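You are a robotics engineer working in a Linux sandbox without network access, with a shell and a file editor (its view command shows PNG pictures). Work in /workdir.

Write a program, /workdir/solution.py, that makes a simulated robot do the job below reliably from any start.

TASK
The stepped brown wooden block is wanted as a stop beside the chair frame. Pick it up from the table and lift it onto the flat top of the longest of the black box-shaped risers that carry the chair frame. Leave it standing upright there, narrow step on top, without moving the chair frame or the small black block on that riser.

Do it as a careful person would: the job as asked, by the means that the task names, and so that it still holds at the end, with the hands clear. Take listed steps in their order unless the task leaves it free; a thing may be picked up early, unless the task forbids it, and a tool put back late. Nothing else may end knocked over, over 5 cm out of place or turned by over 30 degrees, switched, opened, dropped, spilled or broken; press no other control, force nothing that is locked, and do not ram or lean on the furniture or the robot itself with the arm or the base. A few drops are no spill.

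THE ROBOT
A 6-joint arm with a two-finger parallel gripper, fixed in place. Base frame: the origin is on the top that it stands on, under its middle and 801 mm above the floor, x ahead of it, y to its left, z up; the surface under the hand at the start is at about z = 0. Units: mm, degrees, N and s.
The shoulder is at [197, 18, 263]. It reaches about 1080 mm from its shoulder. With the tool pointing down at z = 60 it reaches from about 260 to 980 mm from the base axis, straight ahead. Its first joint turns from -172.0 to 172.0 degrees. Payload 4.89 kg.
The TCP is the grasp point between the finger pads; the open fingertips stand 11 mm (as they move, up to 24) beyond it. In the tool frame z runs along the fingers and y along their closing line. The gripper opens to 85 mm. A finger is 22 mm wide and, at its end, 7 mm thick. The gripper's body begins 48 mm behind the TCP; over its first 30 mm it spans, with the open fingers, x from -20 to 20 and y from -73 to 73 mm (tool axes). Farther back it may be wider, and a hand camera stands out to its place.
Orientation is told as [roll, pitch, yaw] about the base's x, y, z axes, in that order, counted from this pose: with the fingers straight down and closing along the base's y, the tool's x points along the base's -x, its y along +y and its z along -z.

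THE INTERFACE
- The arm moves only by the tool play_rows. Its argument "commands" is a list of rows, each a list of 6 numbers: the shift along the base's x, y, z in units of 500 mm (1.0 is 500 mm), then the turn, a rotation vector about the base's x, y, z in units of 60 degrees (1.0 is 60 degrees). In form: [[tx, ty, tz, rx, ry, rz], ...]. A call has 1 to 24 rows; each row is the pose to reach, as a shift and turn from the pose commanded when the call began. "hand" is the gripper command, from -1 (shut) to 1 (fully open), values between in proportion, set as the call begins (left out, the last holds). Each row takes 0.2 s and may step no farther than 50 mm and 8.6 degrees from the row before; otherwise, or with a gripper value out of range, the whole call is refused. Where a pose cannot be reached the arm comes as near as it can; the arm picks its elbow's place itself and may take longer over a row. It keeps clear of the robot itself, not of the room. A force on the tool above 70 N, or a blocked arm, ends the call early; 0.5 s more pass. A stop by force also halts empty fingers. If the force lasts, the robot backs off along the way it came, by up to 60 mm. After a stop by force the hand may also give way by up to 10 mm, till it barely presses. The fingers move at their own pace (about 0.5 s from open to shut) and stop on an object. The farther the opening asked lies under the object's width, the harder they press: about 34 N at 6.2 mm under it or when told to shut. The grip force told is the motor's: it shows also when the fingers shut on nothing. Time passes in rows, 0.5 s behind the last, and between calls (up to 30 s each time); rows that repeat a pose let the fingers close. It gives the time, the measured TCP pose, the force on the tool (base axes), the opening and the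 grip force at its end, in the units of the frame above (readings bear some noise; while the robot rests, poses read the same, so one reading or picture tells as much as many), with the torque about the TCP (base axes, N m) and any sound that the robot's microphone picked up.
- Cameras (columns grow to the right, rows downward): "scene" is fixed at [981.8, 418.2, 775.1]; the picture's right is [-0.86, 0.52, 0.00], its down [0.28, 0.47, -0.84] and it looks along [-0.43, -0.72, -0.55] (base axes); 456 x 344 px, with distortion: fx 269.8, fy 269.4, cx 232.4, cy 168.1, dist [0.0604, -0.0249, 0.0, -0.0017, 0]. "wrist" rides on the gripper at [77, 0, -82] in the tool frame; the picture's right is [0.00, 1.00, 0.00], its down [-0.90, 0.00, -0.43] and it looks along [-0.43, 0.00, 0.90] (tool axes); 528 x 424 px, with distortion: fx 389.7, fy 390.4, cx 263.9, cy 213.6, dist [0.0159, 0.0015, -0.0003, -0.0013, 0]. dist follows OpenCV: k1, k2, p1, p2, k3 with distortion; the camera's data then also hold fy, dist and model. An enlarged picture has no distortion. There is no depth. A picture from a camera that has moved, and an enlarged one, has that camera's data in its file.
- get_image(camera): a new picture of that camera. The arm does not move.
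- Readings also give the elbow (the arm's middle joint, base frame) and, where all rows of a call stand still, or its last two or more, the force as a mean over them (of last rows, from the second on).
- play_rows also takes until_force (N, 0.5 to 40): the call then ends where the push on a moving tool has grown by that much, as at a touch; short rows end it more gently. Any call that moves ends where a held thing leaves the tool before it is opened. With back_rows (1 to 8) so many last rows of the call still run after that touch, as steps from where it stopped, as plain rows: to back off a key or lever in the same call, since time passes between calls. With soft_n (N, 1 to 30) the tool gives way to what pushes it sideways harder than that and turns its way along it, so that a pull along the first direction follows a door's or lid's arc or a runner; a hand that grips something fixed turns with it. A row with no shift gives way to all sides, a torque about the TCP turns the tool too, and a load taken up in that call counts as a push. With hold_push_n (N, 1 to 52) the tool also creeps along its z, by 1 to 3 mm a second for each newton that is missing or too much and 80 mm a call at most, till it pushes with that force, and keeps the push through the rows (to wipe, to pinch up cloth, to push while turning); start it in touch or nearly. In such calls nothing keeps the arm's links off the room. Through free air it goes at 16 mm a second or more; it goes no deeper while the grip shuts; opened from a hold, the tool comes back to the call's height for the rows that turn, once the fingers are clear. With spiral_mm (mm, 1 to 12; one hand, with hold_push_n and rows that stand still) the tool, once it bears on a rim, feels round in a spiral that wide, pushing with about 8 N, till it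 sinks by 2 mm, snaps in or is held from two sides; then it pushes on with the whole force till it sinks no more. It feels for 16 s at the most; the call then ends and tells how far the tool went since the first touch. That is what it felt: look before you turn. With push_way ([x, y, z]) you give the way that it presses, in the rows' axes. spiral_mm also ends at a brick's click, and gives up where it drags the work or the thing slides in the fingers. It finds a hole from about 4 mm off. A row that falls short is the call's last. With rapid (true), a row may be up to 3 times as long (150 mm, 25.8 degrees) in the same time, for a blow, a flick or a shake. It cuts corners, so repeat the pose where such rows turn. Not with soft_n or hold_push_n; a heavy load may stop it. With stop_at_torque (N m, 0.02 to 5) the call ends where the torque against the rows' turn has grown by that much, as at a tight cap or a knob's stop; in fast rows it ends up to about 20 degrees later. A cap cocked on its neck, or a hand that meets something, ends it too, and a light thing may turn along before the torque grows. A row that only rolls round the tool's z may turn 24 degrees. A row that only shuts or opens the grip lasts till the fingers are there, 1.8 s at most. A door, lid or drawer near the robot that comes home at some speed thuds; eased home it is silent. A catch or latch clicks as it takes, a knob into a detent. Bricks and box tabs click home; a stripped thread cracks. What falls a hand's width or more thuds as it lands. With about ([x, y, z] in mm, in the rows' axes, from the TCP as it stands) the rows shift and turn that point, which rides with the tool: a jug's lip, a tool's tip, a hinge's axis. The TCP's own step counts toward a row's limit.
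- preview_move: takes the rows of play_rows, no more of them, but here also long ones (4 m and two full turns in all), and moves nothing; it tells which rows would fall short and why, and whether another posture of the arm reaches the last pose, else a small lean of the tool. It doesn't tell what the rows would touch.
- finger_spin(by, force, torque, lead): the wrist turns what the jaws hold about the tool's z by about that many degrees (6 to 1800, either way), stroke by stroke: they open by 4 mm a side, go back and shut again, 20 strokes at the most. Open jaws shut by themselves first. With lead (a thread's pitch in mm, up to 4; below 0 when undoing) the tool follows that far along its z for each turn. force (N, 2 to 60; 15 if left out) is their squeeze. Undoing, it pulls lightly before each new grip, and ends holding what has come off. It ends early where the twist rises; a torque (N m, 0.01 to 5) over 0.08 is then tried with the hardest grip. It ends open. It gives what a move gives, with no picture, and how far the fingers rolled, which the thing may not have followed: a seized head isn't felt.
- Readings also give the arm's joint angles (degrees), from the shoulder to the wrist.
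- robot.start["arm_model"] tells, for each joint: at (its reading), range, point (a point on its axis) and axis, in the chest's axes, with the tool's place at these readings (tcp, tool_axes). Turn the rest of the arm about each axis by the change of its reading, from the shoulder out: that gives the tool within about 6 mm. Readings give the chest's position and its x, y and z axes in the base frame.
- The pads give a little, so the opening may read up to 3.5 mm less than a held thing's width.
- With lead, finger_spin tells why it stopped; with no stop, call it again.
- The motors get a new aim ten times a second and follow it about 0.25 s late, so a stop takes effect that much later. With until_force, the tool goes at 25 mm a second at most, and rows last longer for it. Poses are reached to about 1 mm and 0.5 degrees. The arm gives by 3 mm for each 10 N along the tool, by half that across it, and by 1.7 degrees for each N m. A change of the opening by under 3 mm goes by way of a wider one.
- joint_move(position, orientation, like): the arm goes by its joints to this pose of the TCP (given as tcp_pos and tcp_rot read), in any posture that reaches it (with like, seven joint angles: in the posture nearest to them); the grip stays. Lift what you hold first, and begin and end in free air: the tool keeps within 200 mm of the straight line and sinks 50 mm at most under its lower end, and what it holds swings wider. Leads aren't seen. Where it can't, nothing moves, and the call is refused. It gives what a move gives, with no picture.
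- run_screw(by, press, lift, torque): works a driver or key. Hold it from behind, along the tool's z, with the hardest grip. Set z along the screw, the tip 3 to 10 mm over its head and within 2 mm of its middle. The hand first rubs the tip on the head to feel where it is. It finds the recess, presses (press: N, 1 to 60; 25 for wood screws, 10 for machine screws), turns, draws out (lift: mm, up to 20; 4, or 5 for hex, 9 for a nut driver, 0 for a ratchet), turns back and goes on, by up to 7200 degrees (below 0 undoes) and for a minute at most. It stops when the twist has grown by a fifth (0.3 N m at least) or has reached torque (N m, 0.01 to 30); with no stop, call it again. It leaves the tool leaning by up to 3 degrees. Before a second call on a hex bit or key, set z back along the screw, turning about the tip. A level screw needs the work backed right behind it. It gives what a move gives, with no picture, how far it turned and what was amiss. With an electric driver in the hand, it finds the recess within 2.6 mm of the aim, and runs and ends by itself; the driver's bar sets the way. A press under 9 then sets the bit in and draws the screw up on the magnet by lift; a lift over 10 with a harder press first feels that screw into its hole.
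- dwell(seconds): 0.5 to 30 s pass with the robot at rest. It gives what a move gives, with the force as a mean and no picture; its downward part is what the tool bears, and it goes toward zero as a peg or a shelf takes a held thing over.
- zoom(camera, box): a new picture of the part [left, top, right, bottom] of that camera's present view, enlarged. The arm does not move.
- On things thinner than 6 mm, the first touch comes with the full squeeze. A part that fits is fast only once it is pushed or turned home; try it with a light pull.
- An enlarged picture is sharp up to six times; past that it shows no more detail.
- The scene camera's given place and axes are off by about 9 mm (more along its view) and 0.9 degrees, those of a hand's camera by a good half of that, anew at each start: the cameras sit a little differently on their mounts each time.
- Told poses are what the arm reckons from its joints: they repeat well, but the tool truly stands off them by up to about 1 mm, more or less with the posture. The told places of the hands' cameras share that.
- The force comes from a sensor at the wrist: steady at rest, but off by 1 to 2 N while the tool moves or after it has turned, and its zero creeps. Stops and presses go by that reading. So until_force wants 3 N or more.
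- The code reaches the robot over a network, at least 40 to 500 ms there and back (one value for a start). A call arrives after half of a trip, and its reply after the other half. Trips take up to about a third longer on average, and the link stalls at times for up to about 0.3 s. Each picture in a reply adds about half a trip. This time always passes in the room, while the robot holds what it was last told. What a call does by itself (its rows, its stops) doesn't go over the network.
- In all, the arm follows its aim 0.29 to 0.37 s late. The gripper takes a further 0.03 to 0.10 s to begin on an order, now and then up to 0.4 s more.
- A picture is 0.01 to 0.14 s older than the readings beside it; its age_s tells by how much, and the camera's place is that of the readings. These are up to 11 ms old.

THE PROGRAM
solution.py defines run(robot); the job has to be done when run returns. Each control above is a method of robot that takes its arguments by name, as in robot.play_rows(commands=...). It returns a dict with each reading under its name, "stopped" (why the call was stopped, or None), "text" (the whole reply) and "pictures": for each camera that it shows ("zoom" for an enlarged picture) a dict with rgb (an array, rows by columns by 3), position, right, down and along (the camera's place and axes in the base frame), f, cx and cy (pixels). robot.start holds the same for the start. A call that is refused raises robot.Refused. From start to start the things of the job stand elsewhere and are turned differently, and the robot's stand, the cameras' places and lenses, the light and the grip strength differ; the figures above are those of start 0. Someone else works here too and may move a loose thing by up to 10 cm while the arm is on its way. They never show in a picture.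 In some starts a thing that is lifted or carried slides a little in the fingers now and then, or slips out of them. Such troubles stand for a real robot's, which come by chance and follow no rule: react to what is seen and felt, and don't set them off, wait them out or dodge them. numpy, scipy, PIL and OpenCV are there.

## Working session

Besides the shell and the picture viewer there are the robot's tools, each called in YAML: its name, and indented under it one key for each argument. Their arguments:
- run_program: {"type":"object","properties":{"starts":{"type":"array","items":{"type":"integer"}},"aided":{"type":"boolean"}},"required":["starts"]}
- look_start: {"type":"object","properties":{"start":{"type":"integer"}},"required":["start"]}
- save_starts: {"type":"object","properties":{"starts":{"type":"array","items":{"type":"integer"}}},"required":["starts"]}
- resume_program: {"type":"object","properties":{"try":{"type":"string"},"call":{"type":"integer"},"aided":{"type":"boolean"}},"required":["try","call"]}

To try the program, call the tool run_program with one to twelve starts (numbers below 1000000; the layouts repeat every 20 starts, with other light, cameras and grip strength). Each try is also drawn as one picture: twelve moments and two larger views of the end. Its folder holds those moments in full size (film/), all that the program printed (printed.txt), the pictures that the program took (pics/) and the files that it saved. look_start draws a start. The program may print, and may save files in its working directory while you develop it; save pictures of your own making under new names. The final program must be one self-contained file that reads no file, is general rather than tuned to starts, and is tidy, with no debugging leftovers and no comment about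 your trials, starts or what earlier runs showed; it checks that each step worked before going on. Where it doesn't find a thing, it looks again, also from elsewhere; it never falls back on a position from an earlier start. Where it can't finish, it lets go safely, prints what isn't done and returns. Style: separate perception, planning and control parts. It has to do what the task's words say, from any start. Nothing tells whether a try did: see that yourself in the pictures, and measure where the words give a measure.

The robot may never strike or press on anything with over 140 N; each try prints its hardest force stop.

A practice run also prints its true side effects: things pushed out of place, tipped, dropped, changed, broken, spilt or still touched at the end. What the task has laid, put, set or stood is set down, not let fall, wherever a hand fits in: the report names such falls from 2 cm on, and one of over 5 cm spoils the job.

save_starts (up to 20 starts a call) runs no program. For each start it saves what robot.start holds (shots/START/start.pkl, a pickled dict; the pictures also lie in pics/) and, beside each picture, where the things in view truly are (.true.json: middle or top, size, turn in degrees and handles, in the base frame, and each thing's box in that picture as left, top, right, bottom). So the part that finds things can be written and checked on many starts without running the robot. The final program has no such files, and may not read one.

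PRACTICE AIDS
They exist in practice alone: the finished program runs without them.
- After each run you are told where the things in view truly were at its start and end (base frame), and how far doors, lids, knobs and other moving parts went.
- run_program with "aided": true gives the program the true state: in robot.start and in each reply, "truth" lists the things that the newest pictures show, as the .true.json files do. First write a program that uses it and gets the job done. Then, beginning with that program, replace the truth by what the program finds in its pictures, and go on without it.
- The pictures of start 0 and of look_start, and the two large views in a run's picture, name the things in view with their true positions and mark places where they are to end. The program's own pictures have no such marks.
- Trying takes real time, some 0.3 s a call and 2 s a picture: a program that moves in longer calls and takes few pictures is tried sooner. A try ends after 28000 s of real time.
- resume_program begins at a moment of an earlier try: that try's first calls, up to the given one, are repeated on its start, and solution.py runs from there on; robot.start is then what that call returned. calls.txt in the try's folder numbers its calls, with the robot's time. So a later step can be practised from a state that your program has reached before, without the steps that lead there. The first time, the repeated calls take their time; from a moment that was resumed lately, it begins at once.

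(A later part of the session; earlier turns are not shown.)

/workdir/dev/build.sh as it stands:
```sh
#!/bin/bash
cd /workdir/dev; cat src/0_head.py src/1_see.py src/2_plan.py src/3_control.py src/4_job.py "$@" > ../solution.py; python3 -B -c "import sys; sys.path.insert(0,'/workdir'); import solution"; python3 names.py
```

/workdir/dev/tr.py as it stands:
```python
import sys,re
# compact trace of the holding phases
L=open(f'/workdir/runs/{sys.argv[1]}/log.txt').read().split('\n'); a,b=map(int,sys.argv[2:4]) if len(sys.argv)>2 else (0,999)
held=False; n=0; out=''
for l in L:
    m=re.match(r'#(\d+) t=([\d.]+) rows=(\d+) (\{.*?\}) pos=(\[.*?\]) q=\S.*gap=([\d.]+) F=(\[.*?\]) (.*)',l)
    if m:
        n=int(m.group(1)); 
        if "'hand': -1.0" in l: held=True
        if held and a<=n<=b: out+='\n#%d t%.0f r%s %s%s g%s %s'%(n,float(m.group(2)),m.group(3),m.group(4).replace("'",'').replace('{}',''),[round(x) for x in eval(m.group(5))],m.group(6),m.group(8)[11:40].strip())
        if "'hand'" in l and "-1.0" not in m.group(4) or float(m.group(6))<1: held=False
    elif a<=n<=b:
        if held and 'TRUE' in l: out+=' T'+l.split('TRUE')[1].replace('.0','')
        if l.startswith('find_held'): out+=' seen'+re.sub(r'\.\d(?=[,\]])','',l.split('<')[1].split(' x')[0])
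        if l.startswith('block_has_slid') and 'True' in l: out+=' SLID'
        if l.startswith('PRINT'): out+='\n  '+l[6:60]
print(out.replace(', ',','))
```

run_program:
  starts: [35,112,142,128,196,152,94]
  aided: true

```text
start 35: the program ran to its end; ended at 88 s after 35 calls; force stops 0; side effects: none; picture: runs/027_start35/film.png
truly, at the start (base frame, mm): stepped wooden block middle [547.0, 9.0, 37.0], turned -34.0 degrees; long riser top top [417.0, -488.0, 159.0], turned 135.0 degrees; chair frame middle [444.0, -611.0, 366.0], turned 146.0 degrees; long stop block middle [438.0, -470.0, 178.0], turned 149.0 degrees; long riser block middle [356.0, -515.0, 80.0], turned 135.0 degrees
truly, at the end (base frame, mm): stepped wooden block middle [348.0, -423.0, 197.0], turned -165.0 degrees; long riser top top [417.0, -488.0, 159.0], turned 135.0 degrees; chair frame middle [444.0, -611.0, 366.0], turned 146.0 degrees; long stop block middle [438.0, -470.0, 178.0], turned 149.0 degrees; long riser block middle [356.0, -515.0, 80.0], turned 135.0 degrees
[upright>riser] DONE

start 112: the program ran to its end; ended at 93 s after 35 calls; force stops 0; side effects: none; picture: runs/027_start112/film.png
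truly, at the start (base frame, mm): stepped wooden block middle [488.0, 18.0, 37.0], turned 96.0 degrees; long riser top top [346.0, -559.0, 159.0], turned 135.0 degrees; chair frame middle [374.0, -681.0, 366.0], turned 146.0 degrees; long stop block middle [368.0, -540.0, 178.0], turned 149.0 degrees; long riser block middle [286.0, -585.0, 80.0], turned 135.0 degrees
truly, at the end (base frame, mm): stepped wooden block middle [276.0, -492.0, 197.0], turned 15.0 degrees; long riser top top [346.0, -559.0, 159.0], turned 135.0 degrees; chair frame middle [374.0, -681.0, 366.0], turned 146.0 degrees; long stop block middle [368.0, -540.0, 178.0], turned 149.0 degrees; long riser block middle [286.0, -585.0, 80.0], turned 135.0 degrees
[upright>riser] DONE

start 142: the program ran to its end; ended at 102 s after 41 calls; force stops 0; side effects: none; picture: runs/027_start142/film.png
truly, at the start (base frame, mm): stepped wooden block middle [406.0, -178.0, 37.0], turned 149.0 degrees; long riser top top [-40.0, 300.0, 159.0], turned 0.0 degrees; chair frame middle [-146.0, 367.0, 366.0], turned 11.0 degrees; long stop block middle [-42.0, 272.0, 178.0], turned 14.0 degrees; long spacer block middle [500.0, -150.0, 25.0], turned 0.0 degrees
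truly, at the end (base frame, mm): stepped wooden block middle [49.0, 315.0, 197.0], turned -178.0 degrees; long riser top top [-40.0, 300.0, 159.0], turned 0.0 degrees; chair frame middle [-146.0, 367.0, 366.0], turned 11.0 degrees; long stop block middle [-42.0, 272.0, 178.0], turned 14.0 degrees; long riser block middle [-16.0, 362.0, 80.0], turned 0.0 degrees
[upright>riser] DONE

start 128: the program ran to its end; ended at 111 s after 40 calls; force stops 0; side effects: none; picture: runs/027_start128/film.png
truly, at the start (base frame, mm): stepped wooden block middle [354.0, -209.0, 37.0], turned 59.0 degrees; long riser top top [-40.0, 300.0, 159.0], turned 0.0 degrees; chair frame middle [-146.0, 367.0, 366.0], turned 11.0 degrees; long stop block middle [-42.0, 272.0, 178.0], turned 14.0 degrees; long spacer block middle [500.0, -150.0, 25.0], turned 0.0 degrees
truly, at the end (base frame, mm): stepped wooden block middle [46.0, 314.0, 197.0], turned -178.0 degrees; long riser top top [-40.0, 300.0, 159.0], turned 0.0 degrees; chair frame middle [-146.0, 367.0, 366.0], turned 11.0 degrees; long stop block middle [-42.0, 272.0, 178.0], turned 14.0 degrees; long riser block middle [-16.0, 362.0, 80.0], turned 0.0 degrees
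[upright>riser] DONE

start 196: the program ran to its end; ended at 333 s after 128 calls; force stops 0; side effects: none; picture: runs/027_start196/film.png
truly, at the start (base frame, mm): stepped wooden block middle [368.0, -208.0, 37.0], turned -164.0 degrees; long riser top top [-40.0, 300.0, 159.0], turned 0.0 degrees; chair frame middle [-146.0, 367.0, 366.0], turned 11.0 degrees; long stop block middle [-42.0, 272.0, 178.0], turned 14.0 degrees; long spacer block middle [500.0, -150.0, 25.0], turned 0.0 degrees
truly, at the end (base frame, mm): stepped wooden block middle [48.0, 314.0, 197.0], turned -2.0 degrees; long riser top top [-40.0, 300.0, 159.0], turned 0.0 degrees; chair frame middle [-146.0, 367.0, 366.0], turned 11.0 degrees; long stop block middle [-42.0, 272.0, 178.0], turned 14.0 degrees; long riser block middle [-16.0, 362.0, 80.0], turned 0.0 degrees
[upright>riser] slipped [front>end] moved [front>end] unseen [end>upright] [upright>riser] regrip [upright>riser] DONE

start 152: the program ran to its end; ended at 118 s after 53 calls; force stops 0; side effects: none; picture: runs/027_start152/film.png
truly, at the start (base frame, mm): stepped wooden block middle [488.0, 18.0, 37.0], turned 96.0 degrees; long riser top top [346.0, -559.0, 159.0], turned 135.0 degrees; chair frame middle [374.0, -681.0, 366.0], turned 146.0 degrees; long stop block middle [368.0, -540.0, 178.0], turned 149.0 degrees; long spacer block middle [283.0, 141.0, 25.0], turned 135.0 degrees
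truly, at the end (base frame, mm): stepped wooden block middle [277.0, -492.0, 197.0], turned 15.0 degrees; long riser top top [346.0, -559.0, 159.0], turned 135.0 degrees; chair frame middle [374.0, -681.0, 366.0], turned 146.0 degrees; long stop block middle [368.0, -540.0, 178.0], turned 149.0 degrees; long riser block middle [286.0, -585.0, 80.0], turned 135.0 degrees
[upright>riser] unseen [upright>riser] DONE

start 94: the program ran to its end; ended at 85 s after 35 calls; force stops 0; side effects: none; picture: runs/027_start94/film.png
truly, at the start (base frame, mm): stepped wooden block middle [501.0, 153.0, 37.0], turned -93.0 degrees; long riser top top [417.0, -488.0, 159.0], turned 135.0 degrees; chair frame middle [444.0, -611.0, 366.0], turned 146.0 degrees; long stop block middle [438.0, -470.0, 178.0], turned 149.0 degrees; long riser block middle [356.0, -515.0, 80.0], turned 135.0 degrees; seat board middle [-58.0, -567.0, 39.0], turned 135.0 degrees
truly, at the end (base frame, mm): stepped wooden block middle [351.0, -426.0, 197.0], turned -175.0 degrees; chair frame middle [444.0, -611.0, 366.0], turned 146.0 degrees; long stop block middle [438.0, -470.0, 178.0], turned 149.0 degrees; long riser block middle [356.0, -515.0, 80.0], turned 135.0 degrees
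[upright>riser] DONE
```

```bash
cd /workdir/dev; python3 tr.py 027_start196 0 80 | cut -c1-125; grep -B4 "no longer" ../runs/027_start196/log.txt | cut -c1-170; grep -e "^find_block" -e "^turn_over" -e "no longer" ../runs/027_start196/log.txt | sed -n 3,9p | cut -c1-190; python3 tr.py 027_start152 0 26 | cut -c1-125
```

```text
  The block rests upright; it is to go upright to [50.0,
#22 t77 r3 {hand: -1.0}[381,-204,53] g37.4 
#23 t78 r2 [380,-204,77] g37.4  T [367,-208,62] yaw -163 tilt 2 seen1.02 [368,-208,63]
#25 t84 r17 [281,276,82] g31.1 
  Setback: the block slipped from its grip.
#26 t86 r3 {hand: -1.0}[281,277,82] g31.1 
#27 t87 r17 {until_force: 4}[281,276,85] g28.1 row 2: the force on the tool
#28 t90 r3 {hand: 0.46}[280,276,84] g62.9 
  The block rests on its front; it is to go on one end t
  Setback: the block is no longer where it was seen.
  The block rests on its front; it is to go on one end t
#49 t152 r3 {hand: -1.0}[256,198,24] g74.0 
#50 t153 r2 [254,198,47] g74.0  T [249,198,41] yaw -173 tilt 90 seen0.79 [250,197,41]
#52 t159 r22 [349,205,80] g74.0  T [351,199,68] yaw 110 tilt 90 seen0.67 [351,198,67]
  Setback: the block is not seen in its grip.
#54 t162 r3 {hand: -1.0}[349,205,80] g74.0 
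#55 t164 r17 {until_force: 4}[349,205,63] g74.0 row 7: the force on the tool
#56 t166 r3 {hand: 1.0}[349,205,63] g85.1 
  The block rests on one end; it is to go upright to [35
#68 t197 r3 {hand: -1.0}[366,206,62] g36.3 
#69 t198 r2 [365,206,86] g36.3  T [349,200,74] yaw 102 tilt 90 seen0.83 [350,200,73]
#71 t205 r22 [345,210,77] g36.3  T [352,199,60] yaw -58 tilt 2 seen0.87 [352,199,61]
#73 t207 r1 [344,210,76] g36.3 
#74 t209 r9 {until_force: 4}[344,210,54] g36.3 row 8: the force on the tool T [350,199,37] yaw -59 tilt 1 seen0.85 [351,199,3
#76 t212 r3 {hand: 0.46}[344,210,54] g62.5 
#36 t=113.8 rows=3 {'hand': 1.0} pos=[324.3, 299.4, 82.6] q=[22, 29, 0, 113, 99, 79, 11] gap=85.1 F=[-0.4, 0.3, 0.1]  
#37 picture 12 wrist TRUE [250.0, 197.0, 18.0] yaw -173.0 tilt 90
seeming_block 0.2s <0.01 [252.9, 272.7, 20.0] x[-0.99, -0.12, 0.0] up[0.0, 1.0, 0.0]>
block_is_there 1.6s False
PRINT Setback: the block is no longer where it was seen.
find_block 0.7s [[<0.94 [259.6, 292.0, 18.0] x[-0.99, -0.11, 0.0] up[0.0, 1.0, 0.0]>, <0.74 [259.5, 292.0, 18.0] x[0.99, 0.11, 0.0] up[0.0, 1.0, 0.0]>]#4]#1
find_block 0.7s [[<0.90 [259.8, 292.6, 18.0] x[0.99, 0.11, 0.0] up[0.0, 1.0, 0.0]>, <0.90 [259.8, 292.4, 18.0] x[-0.99, -0.11, 0.0] up[0.0, 1.0, 0.0]>]#4]#1
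turn_over 1.6s Move(grip [-4.9, 4.9, -0.0] x[0.71, 0.71, -0.0] up[-0.0, 1.0, 0.0] target [350.0, 290.0, 50.0] x[0.0, 0.0, -1.0] up[-1.0, 0.0, 0.0])
PRINT Setback: the block is no longer where it was seen.
find_block 0.5s [[<0.87 [251.8, 198.2, 18.0] x[-0.99, -0.12, 0.0] up[0.0, 1.0, 0.0]>, <0.76 [253.1, 185.1, 18.0] x[-0.99, -0.11, 0.0] up[0.0, -1.0, 0.0]>]#4]#1
find_block 0.4s [[<0.64 [250.3, 198.1, 18.0] x[-0.99, -0.13, 0.0] up[0.0, 1.0, 0.0]>, <0.56 [250.4, 197.5, 18.0] x[0.99, 0.13, 0.0] up[0.0, 1.0, 0.0]>]#4]#1
turn_over 1.1s Move(grip [-4.9, 4.9, -0.0] x[0.71, 0.71, -0.0] up[-0.0, 1.0, 0.0] target [350.0, 200.0, 50.0] x[0.0, 0.0, -1.0] up[-1.0, 0.0, 0.0])

  The block rests upright; it is to go upright to [278.0
#16 t55 r3 {hand: -1.0}[489,18,37] g37.2 
#17 t56 r2 [490,18,62] g37.2  T [490,19,63] yaw 96 tilt 2 seen0.97 [490,19,64]
#19 t59 r7 [444,-163,63] g36.0  T [457,-128,37] yaw 70 tilt 0 seen0.61 [442,-175,53]
  Setback: the block is not seen in its grip.
#21 t61 r3 {hand: -1.0}[444,-163,63] g36.0 
#22 t62 r13 {until_force: 4}[444,-163,63] g36.0 row 2: the force on the tool
#23 t64 r3 {hand: 0.46}[444,-163,64] g62.4 
```

```bash
cd /workdir/dev; ./build.sh; cp -r src src_v2; awk 'length>110 {print FNR": "$0}' ../solution.py; grep -n -i -e "truth" -e "open(" -e pickle -e "start [0-9]" -e debug -e trial -e TODO ../solution.py; wc -l ../solution.py; tail -c 120 ../solution.py | cat -A | tail -4; sed -n '1,175p' src/4_job.py
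```

```text
1661 ../solution.py
       job.free_hand()$
        except Setback as setback:$
            print(f"The hand could not be freed: {setback}.")$
# ======================================================================================
# The job
# ======================================================================================

Lead = namedtuple("Lead", "score sightings picture view")

# The part of the riser in front of the chair frame, which the hand's camera has to see.
RISER_FRONT = np.array([*product((-60, 60, 188), (-135, -50, 30), [RISER_HEIGHT + 2]),
                        (215, -162, 80), (215, 50, 80)])


class Job:
    """Survey the bench, find the block, stand it up if need be, and take it to the riser."""

    ATTEMPTS = 40
    LOOKS = 40

    def __init__(self, robot):
        self.arm = Arm(robot.start)
        self.hand = Hand(robot, self.arm)
        self.table = Table()
        self.planner = Planner(self.arm, self.table)
        self.mount = Mount()
        self.block = None   # where the block was last known to be
        self.grip = None    # how it is held, while it is held
        self.scouts_left = 4
        self.shoves_left = 8

    def do(self):
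        self.survey()
        set_down = False
        for _ in range(self.ATTEMPTS):
            try:
                self.locate_block()
                in_place = is_in_place(self.block, self.planner.bench)
                move = None if in_place and set_down else self.next_move(in_place)
                if move is None and in_place:
                    return
                set_down = False
                if move is None:
                    self.shove()
                else:
                    self.move_block(move)
                    set_down = True
            except Setback as setback:
                print(f"Setback: {setback}.")
                self.free_hand()
        raise GiveUp("it did not work in many attempts")

    def next_move(self, in_place):
        """To the riser if the block is upright and can go there, else a step toward that."""
        if rest_of(self.block) == "upright":
            move = self.planner.onto_riser(self.block)
            while move and self.scout(move):
                move = self.planner.onto_riser(self.block)
            if move or in_place:
                return move
        return self.planner.turn_over(self.block)

    # ---- Looking ----

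    def picture(self, camera="wrist"):
        parts = self.arm.spheres(self.hand.joints, tool_spheres(self.hand.gap))
        robot = np.vstack([middles[0] for middles, _ in parts]), np.hstack([radii for _, radii in parts])
        picture = Picture(self.hand.call("get_image", camera=camera)["pictures"][camera], robot)
        if camera == "wrist":
            picture.pose = picture.told @ self.mount.offset
        return picture

    def look_at(self, points, distance, views):
        """A picture of the points, from a side unlike the earlier views; adds to those."""
        for _ in range(3):
            view = self.planner.view(self.hand.joints, points, distance, self.obstacles(), views)
            if view is None:
                break
            views.append(view)
            try:
                self.travel(view)
            except Setback as setback:
                print(f"Setback: {setback}.")
                continue
            if self.hand.gap < FULL_OPENING - 4:
                self.hand.set_opening(FULL_OPENING)
            return self.picture()
        raise Setback("there is no place to look from")

    def survey(self):
        """Find the chair frame from afar, then measure the riser and what is on it from close."""
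        views = []
        for _ in range(4):
            score, chair = find_chair(self.picture("scene"))
            try:
                if score < 0.42:
                    self.hand.slide(raised(self.hand.pose, 50), until_force=5)
                    raise Setback("the chair frame is not plain to see")
                self.measure_bench(chair, views)
                return
            except Setback as setback:
                print(f"Setback: {setback}.")
        raise GiveUp("the long riser was not found")

    def measure_bench(self, chair, views):
        """Take views from more and more sides till the riser and what is on it are certain."""
        pictures, doubt = [], 25
        for count in range(1, 6):
            riser = chair @ RISER_UNDER_CHAIR
            self.planner.furnish(Bench(chair, riser, None), doubt)
            if count == 1:
                self.step_back()
            pictures.append(self.look_at(carry(riser, RISER_FRONT), 380, views))
            score, seeming = find_riser(pictures, chair)
            if score < 0.4 + 0.14 / count:
                continue
            riser = levelled(seeming[-1])
            chair, doubt = riser @ inverse(RISER_UNDER_CHAIR), 10
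            if count > 1:
                self.mount = Mount()
                riser = self.mount.learn(RISER_OUTLINE, riser, pictures, seeming, chair_bars(chair))
                seat = find_seat(pictures, riser)
                black_block = find_black_block(pictures, riser, seat.pose)
                if seat.score > 0.35 and black_block.score > 0.66 / count:
                    self.planner.furnish(Bench(seat.pose, riser, black_block.pose))
                    self.note_table(pictures)
                    return
        raise Setback("the riser could not be measured")

    def note_table(self, pictures):
        for picture in pictures:
            self.table.add(picture, self.planner.fixtures + self.planner.supports, self.block)

    def scout(self, move):
        """Look at the table along a move's way where it has not been seen. Tells if there was need."""
        unseen = self.table.unseen_near(np.concatenate(move.legs)[:, :3, 3], 80)
        unseen = unseen[self.planner.openness(unseen) > 30]
        if len(unseen) < 40 or self.scouts_left == 0:
            return False
        self.scouts_left -= 1
        self.note_table([self.look_at(unseen[::len(unseen) // 30], 420, [])])
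        return True

    def places_to_search(self):
        """Where the block was last, then the brown things in the room, then everywhere."""
        if self.block is not None:
            yield self.block
            yield pose_at(*carry(self.planner.bench.riser, RISER_FRONT[:9]).mean(0))
        for _, patch in brown_patches(self.picture("scene"))[:3]:
            yield patch
        for distance, heading in product((400, 700), (0, -35, 35, -70, 70)):
            yield pose_at(yaw=heading) @ pose_at(distance, 0, 30)

    def locate_block(self):
        """Find the block, however it rests: follow up what each view shows till two agree."""
        places, leads, visited = self.places_to_search(), [], []
        for _ in range(self.LOOKS):
            lead = leads.pop(0) if leads else None
            self.block = lead.sightings[0].pose if lead else next(places, None)
            if self.block is None:
                break
            views = [lead.view] if lead else []
            try:
                points = self.block[:3, 3] + CORNER_SIGNS * [50, 50, 15]
                picture = self.look_at(points, 250 if lead else 290, views)
            except Setback as setback:
                print(f"Setback: {setback}.")
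                continue
            visited.append(self.block)
            for sightings in find_block(picture, self.planner.supports):
                place = sightings[0].pose
                if lead and is_near(place, self.block, 80, 180):
                    if self.measure_block([lead.picture, picture], lead.sightings + sightings):
                        return
                if sum(is_near(place, other, 80, 180) for other in visited) < 5:
                    leads = [other for other in leads if not is_near(place, other.sightings[0].pose, 80, 180)]
                    leads.append(Lead(sightings[0].score, sightings, picture, views[-1]))
            leads = best_first(leads)
```

```bash
cd /workdir; ls; wc -l solution.py; sed -n 1,260p solution.py
```

```text
dev
pics
runs
shots
solution.py
start0
1661 solution.py
"""Stand the stepped wooden block on the long riser, beside the chair frame.

The file has five parts: shapes, perception, planning, control and the job itself.
Lengths are in mm and angles in degrees. A pose is a 4 x 4 matrix in the base frame.
Only the shapes of things are known beforehand; where they are is read from pictures.
"""
from collections import namedtuple
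from itertools import product

import cv2
import numpy as np
from scipy import ndimage
from scipy.optimize import least_squares
from scipy.spatial import KDTree
from scipy.spatial.transform import Rotation


class Setback(Exception):
    """A step did not work, but the job may be taken up again."""


class GiveUp(Exception):
    """The job cannot be finished."""


# ======================================================================================
# Shapes
# ======================================================================================

def pose_at(x=0.0, y=0.0, z=0.0, yaw=0.0, pitch=0.0, roll=0.0):
    pose = np.eye(4)
    pose[:3, :3] = Rotation.from_euler("xyz", [roll, pitch, yaw], degrees=True).as_matrix()
    pose[:3, 3] = x, y, z
    return pose


def level_poses(places):
    """The poses for an array of (x, y, yaw)."""
    places = np.asarray(places, float)
    poses = np.tile(np.eye(4), (len(places), 1, 1))
    poses[:, :3, :3] = Rotation.from_euler("z", places[:, 2:], degrees=True).as_matrix()
    poses[:, :2, 3] = places[:, :2]
    return poses


def carry(pose, points):
    """Points given in the frame of a pose (or of each of many), in the outer frame."""
    points = np.atleast_2d(points)
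    return points @ np.swapaxes(pose[..., :3, :3], -1, -2) + pose[..., None, :3, 3]


def difference(start, end):
    """The shift and the rotation vector that lead from one pose to another."""
    turn = Rotation.from_matrix(end[:3, :3] @ start[:3, :3].T).as_rotvec(degrees=True)
    return end[:3, 3] - start[:3, 3], turn


def is_near(one, other, distance, angle):
    shift, turn = difference(one, other)
    return np.linalg.norm(shift) <= distance and np.linalg.norm(turn) <= angle


def blend(start, end, share):
    """The pose that lies so far along the straight way from one pose to another."""
    shift, turn = difference(start, end)
    pose = pose_at(*start[:3, 3] + share * shift)
    pose[:3, :3] = Rotation.from_rotvec(share * turn, degrees=True).as_matrix() @ start[:3, :3]
    return pose


def raised(pose, height):
    return pose_at(z=height) @ pose


def yaw_of(pose):
    return np.degrees(np.arctan2(pose[1, 0], pose[0, 0]))


def lean(pose):
    """The angle between a pose's z axis and the vertical."""
    return np.degrees(np.arccos(np.clip(pose[2, 2], -1, 1)))


def wrap(angle):
    return (angle + 180) % 360 - 180


inverse = np.linalg.inv
CORNER_SIGNS = np.array(list(product((-1, 1), repeat=3)), float)


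class Box:
    """A box, given by the pose of its middle and its size."""

    def __init__(self, pose, size):
        self.pose = pose
        self.half = np.asarray(size, float) / 2

    @classmethod
    def bar(cls, start, end, width, depth, across):
        """A bar from start to end whose width lies along the direction `across`."""
        start, end = np.asarray(start, float), np.asarray(end, float)
        length = np.linalg.norm(end - start)
        x = (end - start) / length
        z = np.cross(x, across)
        z /= np.linalg.norm(z)
        pose = np.eye(4)
        pose[:3] = np.column_stack([x, np.cross(z, x), z, (start + end) / 2])
        return cls(pose, (length, width, depth))

    def at(self, frame):
        return Box(frame @ self.pose, 2 * self.half)

    @property
    def top(self):
        return self.corners()[:, 2].max()

    def corners(self):
        return carry(self.pose, CORNER_SIGNS * self.half)

    def spine(self, count):
        """Points spread along the box's x axis."""
        return carry(self.pose, np.outer(np.linspace(-0.85, 0.85, count), [self.half[0], 0, 0]))

    def local(self, points):
        return (points - self.pose[:3, 3]) @ self.pose[:3, :3]

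    def distance(self, points):
        """Distance from the surface, below zero inside."""
        beyond = np.abs(self.local(points)) - self.half
        return np.linalg.norm(np.maximum(beyond, 0), axis=-1) + np.minimum(beyond.max(-1), 0)

    def hides(self, eye, points):
        """Whether the box lies between the eye and each point."""
        origin = self.local(eye)
        way = self.local(points) - origin + 1e-9
        inner = self.half - 0.5
        a, b = (-inner - origin) / way, (inner - origin) / way
        enters, leaves = np.minimum(a, b).max(-1), np.maximum(a, b).min(-1)
        return (enters < leaves) & (enters < 1) & (leaves > 0)


def spheres_hide(middles, radii, eye, points):
    """Whether any of the spheres lies between the eye and each point."""
    ways = points - eye
    share = np.clip(ways @ (middles - eye).T / (ways ** 2).sum(1, keepdims=True), 0, 1)
    return (np.linalg.norm(eye + share[..., None] * ways[:, None] - middles, axis=-1) < radii).any(1)


# The stepped block: a tall and a low slab side by side, about the middle of their bounds.
BLOCK = Box(np.eye(4), (100, 36, 74))
BLOCK_SLABS = [Box(pose_at(y=9), (100, 18, 74)), Box(pose_at(y=-9, z=-6.5), (100, 18, 61))]
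# The ways that it can rest on a level surface.
RESTS = {
    "upright": pose_at(z=37),
    "on its back": pose_at(z=18, roll=-90),
    "on its front": pose_at(z=18, roll=90),
    "on one end": pose_at(z=50, pitch=90),
    "on the other end": pose_at(z=50, pitch=-90),
}


def rest_of(block):
    return max(RESTS, key=lambda name: RESTS[name][2, :3] @ block[2, :3])


def underside(blocks):
    """The height of the block's lowest corner."""
    return blocks[..., 2, 3] - np.abs(blocks[..., 2, :3]) @ BLOCK.half


# The long riser and the small black block, each about the middle of its footprint.
RISER_HEIGHT = 160
RISER = Box(pose_at(z=RISER_HEIGHT / 2), (376, 270, RISER_HEIGHT))
BLACK_BLOCK = Box(pose_at(z=RISER_HEIGHT + 18), (54, 36, 36))

# The chair frame on its side: x runs from its back to its front, y toward its feet.
SEAT_CORNERS = [(-138, 45, 173), (241, 47, 177), (205, 49, 558), (-156, 46, 483)]
SEAT_FACE = 35   # the y of the side that the block is to stand by
SEAT_RAILS = [Box.bar(a, b, 47, 20, (0, 1, 0))
              for a, b in zip(SEAT_CORNERS, SEAT_CORNERS[1:] + SEAT_CORNERS[:1])]
CHAIR_POSTS = [Box.bar(a, b, 28, 29, (0, 0, 1)) for a, b in [
    ((208, 40, 557), (208, 472, 557)), ((239, 40, 175), (241, 472, 175)),
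    ((-160, 110, 486), (-214, 468, 472)), ((-132, 110, 180), (-186, 463, 174)),
    ((-164, -20, 480), (-238, -466, 466)), ((-136, -20, 180), (-203, -463, 173))]]
CHAIR_HULL = [Box(pose_at(12, 243, 366), (494, 462, 412)),
              Box(pose_at(-196, -230, 328, yaw=-8), (90, 490, 336))]
# About where the risers must stand to carry the chair frame, in the chair's own frame.
RISER_UNDER_CHAIR = pose_at(127, -30, yaw=-11)
SMALL_RISERS = [Box(pose_at(-188, -386, 80, yaw=-11), (194, 180, RISER_HEIGHT)),
                Box(pose_at(-135, 197, 80, yaw=-11), (218, 242, RISER_HEIGHT))]

# The robot: its tool, the camera on it, and the fixed parts of its stand.
TOOL_DOWN = np.diag([-1.0, 1.0, -1.0, 1.0])
CAMERA_ON_TOOL = np.array([77.0, 0.0, -82.0])
CAMERA_SLANT = 25.4
FULL_OPENING = 85.0
SHUT_TIPS = 24.0   # how far the shut fingertips stand beyond the tool's grasp point
BASE_PLATE = Box(pose_at(0, -60, 50), (335, 345, 100))
MAST_PLACE, MAST_RADIUS = np.array([-80.0, -183.0]), 50.0   # with the margin that the robot keeps
MAST_HEAD = Box(pose_at(-80, -220, 880), (150, 150, 130))


# ======================================================================================
# Perception
# ======================================================================================

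Bench = namedtuple("Bench", "chair riser black_block")
Sighting = namedtuple("Sighting", "score pose")

ON_SURFACE = np.eye(6)[[0, 1, 5]]   # the freedom of a resting thing: x, y and yaw
LEVEL = np.eye(6)[[0, 1, 2, 5]]   # the same at any height
IN_FINGERS = np.diag([1, 0.15, 1, 0.08, 1, 0.05])   # that of a held thing, in tool axes
NEARLY_LEVEL = np.diag([1, 1, 1, 0.12, 0.12, 1])   # that seen through a camera set askew


def best_first(sightings):
    return sorted(sightings, key=lambda sighting: -sighting.score)


def levelled(pose):
    return pose_at(*pose[:2, 3], yaw=yaw_of(pose))


def nudge(change):
    """The pose for a small shift and rotation vector."""
    pose = np.eye(4)
    pose[:3, :3] = cv2.Rodrigues(np.radians(change[3:]))[0]
    pose[:3, 3] = change[:3]
    return pose


class Picture:
    """An undistorted picture, with its colours taken relative to the dark grey table."""

    def __init__(self, data, robot_spheres):
        self.told = np.eye(4)
        self.told[:3] = np.column_stack([data[key] for key in ("right", "down", "along", "position")])
        self.pose = self.told
        self.focal = np.array([data["f"], data.get("fy", data["f"])])
        self.centre = np.array([data["cx"], data["cy"]])
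        self.size = np.array(data["rgb"].shape[1::-1])
        lens = np.vstack([np.column_stack([np.diag(self.focal), self.centre]), [0, 0, 1]])
        maps = cv2.initUndistortRectifyMap(lens, np.array(data.get("dist", [0] * 5), float), None,
                                           lens, tuple(self.size.tolist()), cv2.CV_32F)
        rgb = cv2.remap(np.float32(data["rgb"]), *maps, cv2.INTER_LINEAR, None, cv2.BORDER_REPLICATE)
        levels = np.log(cv2.GaussianBlur(rgb, (0, 0), 0.7) + 4)
        grey = levels[np.abs(levels[..., 0] - levels[..., 2]) < 0.3]
        grey = grey if len(grey) > 1000 else levels.reshape(-1, 3)
        low, high = np.percentile(grey.mean(1), [15, 45])
        levels -= np.median(grey[(grey.mean(1) >= low) & (grey.mean(1) <= high)], 0)
        self.light = levels.mean(2)
        self.warmth = levels[..., 0] - levels[..., 2]
        redness = levels[..., 0] - levels[..., 1]
        # Where the red is burnt out by glare, green and blue alone have to tell the colour.
        yellowness = self.warmth - redness
        self.brown = np.where(rgb[..., 0] > 235, (yellowness > 0.22) & (yellowness < 0.45),
                              (self.warmth > 0.4) & (self.warmth < 0.78) & (redness > 0.14))
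        self.brown &= self.light > -1.1
        middles, radii = robot_spheres
```

run_program:
  starts: [1000,1001,1002,1003,1004,1005,1006,1007,1008,1009,1010,1011]
  aided: false

```text
start 1000: the program ran to its end; ended at 94 s after 36 calls; force stops 0; side effects: none; picture: runs/028_start1000/film.png
truly, at the start (base frame, mm): stepped wooden block middle [606.0, 124.0, 37.0], turned 159.0 degrees; chair frame middle [409.0, -646.0, 366.0], turned 146.0 degrees; long stop block middle [403.0, -505.0, 178.0], turned 149.0 degrees; long spacer block middle [318.0, 177.0, 25.0], turned 135.0 degrees
truly, at the end (base frame, mm): stepped wooden block middle [317.0, -460.0, 197.0], turned 5.0 degrees; long riser top top [382.0, -523.0, 159.0], turned 135.0 degrees; chair frame middle [409.0, -646.0, 366.0], turned 146.0 degrees; long stop block middle [403.0, -505.0, 178.0], turned 149.0 degrees; long riser block middle [321.0, -550.0, 80.0], turned 135.0 degrees
The block rests upright; it is to go upright to [318.0, -460.0, 197.0].
Done: the block stands upright on the long riser, beside the chair frame.

start 1001: the program ran to its end; ended at 126 s after 40 calls; force stops 0; side effects: none; picture: runs/028_start1001/film.png
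truly, at the start (base frame, mm): stepped wooden block middle [367.0, -181.0, 37.0], turned -117.0 degrees; long riser top top [-40.0, 300.0, 159.0], turned 0.0 degrees; chair frame middle [-146.0, 367.0, 366.0], turned 11.0 degrees; long stop block middle [-42.0, 272.0, 178.0], turned 14.0 degrees
truly, at the end (base frame, mm): stepped wooden block middle [51.0, 315.0, 197.0], turned -2.0 degrees; long riser top top [-40.0, 300.0, 159.0], turned 0.0 degrees; chair frame middle [-146.0, 367.0, 366.0], turned 11.0 degrees; long stop block middle [-42.0, 272.0, 178.0], turned 14.0 degrees; long riser block middle [-16.0, 362.0, 80.0], turned 0.0 degrees
The block rests upright; it is to go upright to [50.0, 315.0, 197.0].
Done: the block stands upright on the long riser, beside the chair frame.

start 1002: the program ran to its end; ended at 116 s after 39 calls; force stops 0; side effects: none; picture: runs/028_start1002/film.png
truly, at the start (base frame, mm): stepped wooden block middle [406.0, -178.0, 37.0], turned 149.0 degrees; long riser top top [-40.0, 300.0, 159.0], turned 0.0 degrees; chair frame middle [-146.0, 367.0, 366.0], turned 11.0 degrees; long stop block middle [-42.0, 272.0, 178.0], turned 14.0 degrees
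truly, at the end (base frame, mm): stepped wooden block middle [50.0, 314.0, 197.0], turned -178.0 degrees; long riser top top [-40.0, 300.0, 159.0], turned 0.0 degrees; chair frame middle [-146.0, 367.0, 366.0], turned 11.0 degrees; long stop block middle [-42.0, 272.0, 178.0], turned 14.0 degrees; long riser block middle [-16.0, 362.0, 80.0], turned 0.0 degrees
The block rests upright; it is to go upright to [49.0, 314.0, 197.0].
Done: the block stands upright on the long riser, beside the chair frame.

start 1003: the program ran to its end; ended at 155 s after 70 calls; force stops 0; side effects: none; picture: runs/028_start1003/film.png
truly, at the start (base frame, mm): stepped wooden block middle [605.0, 109.0, 37.0], turned 49.0 degrees; long riser top top [382.0, -523.0, 159.0], turned 135.0 degrees; chair frame middle [409.0, -646.0, 366.0], turned 146.0 degrees; long stop block middle [403.0, -505.0, 178.0], turned 149.0 degrees
truly, at the end (base frame, mm): stepped wooden block middle [312.0, -457.0, 197.0], turned 14.0 degrees; long riser top top [382.0, -523.0, 159.0], turned 135.0 degrees; chair frame middle [409.0, -646.0, 366.0], turned 146.0 degrees; long stop block middle [403.0, -505.0, 178.0], turned 149.0 degrees; long riser block middle [321.0, -550.0, 80.0], turned 135.0 degrees
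The block rests upright; it is to go upright to [310.0, -458.0, 197.0].
Setback: the block has slid in the fingers and needs a new grip.
The block rests upright; it is to go upright to [310.0, -458.0, 197.0].
Setback: stopped in row 5: the held thing left the tool; the commanded pose is now the measured one.
The block rests upright; it is to go upright to [310.0, -458.0, 197.0].
Done: the block stands upright on the long riser, beside the chair frame.

start 1004: the program ran to its end; ended at 85 s after 34 calls; force stops 0; side effects: none; picture: runs/028_start1004/film.png
truly, at the start (base frame, mm): stepped wooden block middle [498.0, 42.0, 37.0], turned 25.0 degrees; chair frame middle [409.0, -646.0, 366.0], turned 146.0 degrees; long stop block middle [403.0, -505.0, 178.0], turned 149.0 degrees
truly, at the end (base frame, mm): stepped wooden block middle [313.0, -458.0, 197.0], turned 15.0 degrees; long riser top top [382.0, -523.0, 159.0], turned 135.0 degrees; chair frame middle [409.0, -646.0, 366.0], turned 146.0 degrees; long stop block middle [403.0, -505.0, 178.0], turned 149.0 degrees; long riser block middle [321.0, -550.0, 80.0], turned 135.0 degrees
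The block rests upright; it is to go upright to [312.0, -457.0, 197.0].
Done: the block stands upright on the long riser, beside the chair frame.

start 1005: the program ran to its end; ended at 109 s after 40 calls; force stops 0; side effects: none; picture: runs/028_start1005/film.png
truly, at the start (base frame, mm): stepped wooden block middle [306.0, -228.0, 37.0], turned 56.0 degrees; long riser top top [-40.0, 300.0, 159.0], turned 0.0 degrees; chair frame middle [-146.0, 367.0, 366.0], turned 11.0 degrees; long stop block middle [-42.0, 272.0, 178.0], turned 14.0 degrees
truly, at the end (base frame, mm): stepped wooden block middle [49.0, 315.0, 197.0], turned -3.0 degrees; long riser top top [-40.0, 300.0, 159.0], turned 0.0 degrees; chair frame middle [-146.0, 367.0, 366.0], turned 11.0 degrees; long stop block middle [-42.0, 272.0, 178.0], turned 14.0 degrees; long riser block middle [-16.0, 362.0, 80.0], turned 0.0 degrees
The block rests upright; it is to go upright to [50.0, 313.0, 197.0].
Done: the block stands upright on the long riser, beside the chair frame.

start 1006: the program ran to its end; ended at 116 s after 39 calls; force stops 0; side effects: none; picture: runs/028_start1006/film.png
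truly, at the start (base frame, mm): stepped wooden block middle [301.0, -230.0, 37.0], turned -152.0 degrees; long riser top top [-40.0, 300.0, 159.0], turned 0.0 degrees; chair frame middle [-146.0, 367.0, 366.0], turned 11.0 degrees; long stop block middle [-42.0, 272.0, 178.0], turned 14.0 degrees; long spacer block middle [500.0, -150.0, 25.0], turned 0.0 degrees
truly, at the end (base frame, mm): stepped wooden block middle [49.0, 313.0, 197.0], turned -178.0 degrees; chair frame middle [-146.0, 367.0, 366.0], turned 11.0 degrees; long stop block middle [-42.0, 272.0, 178.0], turned 14.0 degrees; long riser block middle [-16.0, 362.0, 80.0], turned 0.0 degrees
The block rests upright; it is to go upright to [50.0, 315.0, 197.0].
Done: the block stands upright on the long riser, beside the chair frame.

start 1007: the program ran to its end; ended at 91 s after 34 calls; force stops 0; side effects: none; picture: runs/028_start1007/film.png
truly, at the start (base frame, mm): stepped wooden block middle [557.0, -30.0, 37.0], turned 63.0 degrees; long riser top top [382.0, -523.0, 159.0], turned 135.0 degrees; chair frame middle [409.0, -646.0, 366.0], turned 146.0 degrees; long stop block middle [403.0, -505.0, 178.0], turned 149.0 degrees; long riser block middle [321.0, -550.0, 80.0], turned 135.0 degrees; taped riser block middle [785.0, -434.0, 80.0], turned 135.0 degrees
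truly, at the end (base frame, mm): stepped wooden block middle [316.0, -461.0, 197.0], turned 4.0 degrees; long riser top top [382.0, -523.0, 159.0], turned 135.0 degrees; chair frame middle [409.0, -646.0, 366.0], turned 146.0 degrees; long stop block middle [403.0, -505.0, 178.0], turned 149.0 degrees; long riser block middle [321.0, -550.0, 80.0], turned 135.0 degrees
The block rests upright; it is to go upright to [317.0, -461.0, 197.0].
Done: the block stands upright on the long riser, beside the chair frame.

start 1008: the program ran to its end; ended at 105 s after 38 calls; force stops 0; side effects: none; picture: runs/028_start1008/film.png
truly, at the start (base frame, mm): stepped wooden block middle [354.0, -209.0, 37.0], turned 59.0 degrees; long riser top top [-40.0, 300.0, 159.0], turned 0.0 degrees; chair frame middle [-146.0, 367.0, 366.0], turned 11.0 degrees; long stop block middle [-42.0, 272.0, 178.0], turned 14.0 degrees
truly, at the end (base frame, mm): stepped wooden block middle [50.0, 313.0, 197.0], turned -178.0 degrees; chair frame middle [-146.0, 367.0, 366.0], turned 11.0 degrees; long stop block middle [-42.0, 272.0, 178.0], turned 14.0 degrees; long riser block middle [-16.0, 362.0, 80.0], turned 0.0 degrees
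The block rests upright; it is to go upright to [51.0, 314.0, 197.0].
Done: the block stands upright on the long riser, beside the chair frame.

start 1009: the program ran to its end; ended at 94 s after 34 calls; force stops 0; side effects: none; picture: runs/028_start1009/film.png
truly, at the start (base frame, mm): stepped wooden block middle [403.0, 96.0, 37.0], turned 96.0 degrees; chair frame middle [374.0, -611.0, 366.0], turned 146.0 degrees; long stop block middle [368.0, -470.0, 178.0], turned 149.0 degrees
truly, at the end (base frame, mm): stepped wooden block middle [276.0, -422.0, 197.0], turned 15.0 degrees; long riser top top [346.0, -488.0, 159.0], turned 135.0 degrees; chair frame middle [374.0, -611.0, 366.0], turned 146.0 degrees; long stop block middle [368.0, -470.0, 178.0], turned 149.0 degrees; long riser block middle [286.0, -515.0, 80.0], turned 135.0 degrees
The block rests upright; it is to go upright to [276.0, -422.0, 197.0].
Done: the block stands upright on the long riser, beside the chair frame.

start 1010: the program ran to its end; ended at 144 s after 60 calls; force stops 0; side effects: none; picture: runs/028_start1010/film.png
truly, at the start (base frame, mm): stepped wooden block middle [331.0, -246.0, 37.0], turned -13.0 degrees; long riser top top [-40.0, 300.0, 159.0], turned 0.0 degrees; chair frame middle [-146.0, 367.0, 366.0], turned 11.0 degrees; long stop block middle [-42.0, 272.0, 178.0], turned 14.0 degrees
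truly, at the end (base frame, mm): stepped wooden block middle [48.0, 316.0, 197.0], turned -3.0 degrees; long riser top top [-40.0, 300.0, 159.0], turned 0.0 degrees; chair frame middle [-146.0, 367.0, 366.0], turned 11.0 degrees; long stop block middle [-42.0, 272.0, 178.0], turned 14.0 degrees; long riser block middle [-16.0, 362.0, 80.0], turned 0.0 degrees
The block rests upright; it is to go upright to [50.0, 315.0, 197.0].
Setback: the block has slid in the fingers and needs a new grip.
The block rests upright; it is to go upright to [50.0, 315.0, 197.0].
Done: the block stands upright on the long riser, beside the chair frame.

start 1011: the program ran to its end; ended at 144 s after 59 calls; force stops 0; side effects: none; picture: runs/028_start1011/film.png
truly, at the start (base frame, mm): stepped wooden block middle [385.0, -176.0, 37.0], turned -121.0 degrees; long riser top top [-40.0, 300.0, 159.0], turned 0.0 degrees; chair frame middle [-146.0, 367.0, 366.0], turned 11.0 degrees; long stop block middle [-42.0, 272.0, 178.0], turned 14.0 degrees; long riser block middle [-16.0, 362.0, 80.0], turned 0.0 degrees
truly, at the end (base frame, mm): stepped wooden block middle [49.0, 312.0, 197.0], turned -178.0 degrees; long riser top top [-40.0, 300.0, 159.0], turned 0.0 degrees; chair frame middle [-146.0, 367.0, 366.0], turned 11.0 degrees; long stop block middle [-42.0, 272.0, 178.0], turned 14.0 degrees; long riser block middle [-16.0, 362.0, 80.0], turned 0.0 degrees
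The block rests upright; it is to go upright to [48.0, 313.0, 197.0].
Setback: stopped in row 6: the held thing left the tool; the commanded pose is now the measured one.
The block rests upright; it is to go upright to [48.0, 313.0, 197.0].
Done: the block stands upright on the long riser, beside the chair frame.
```

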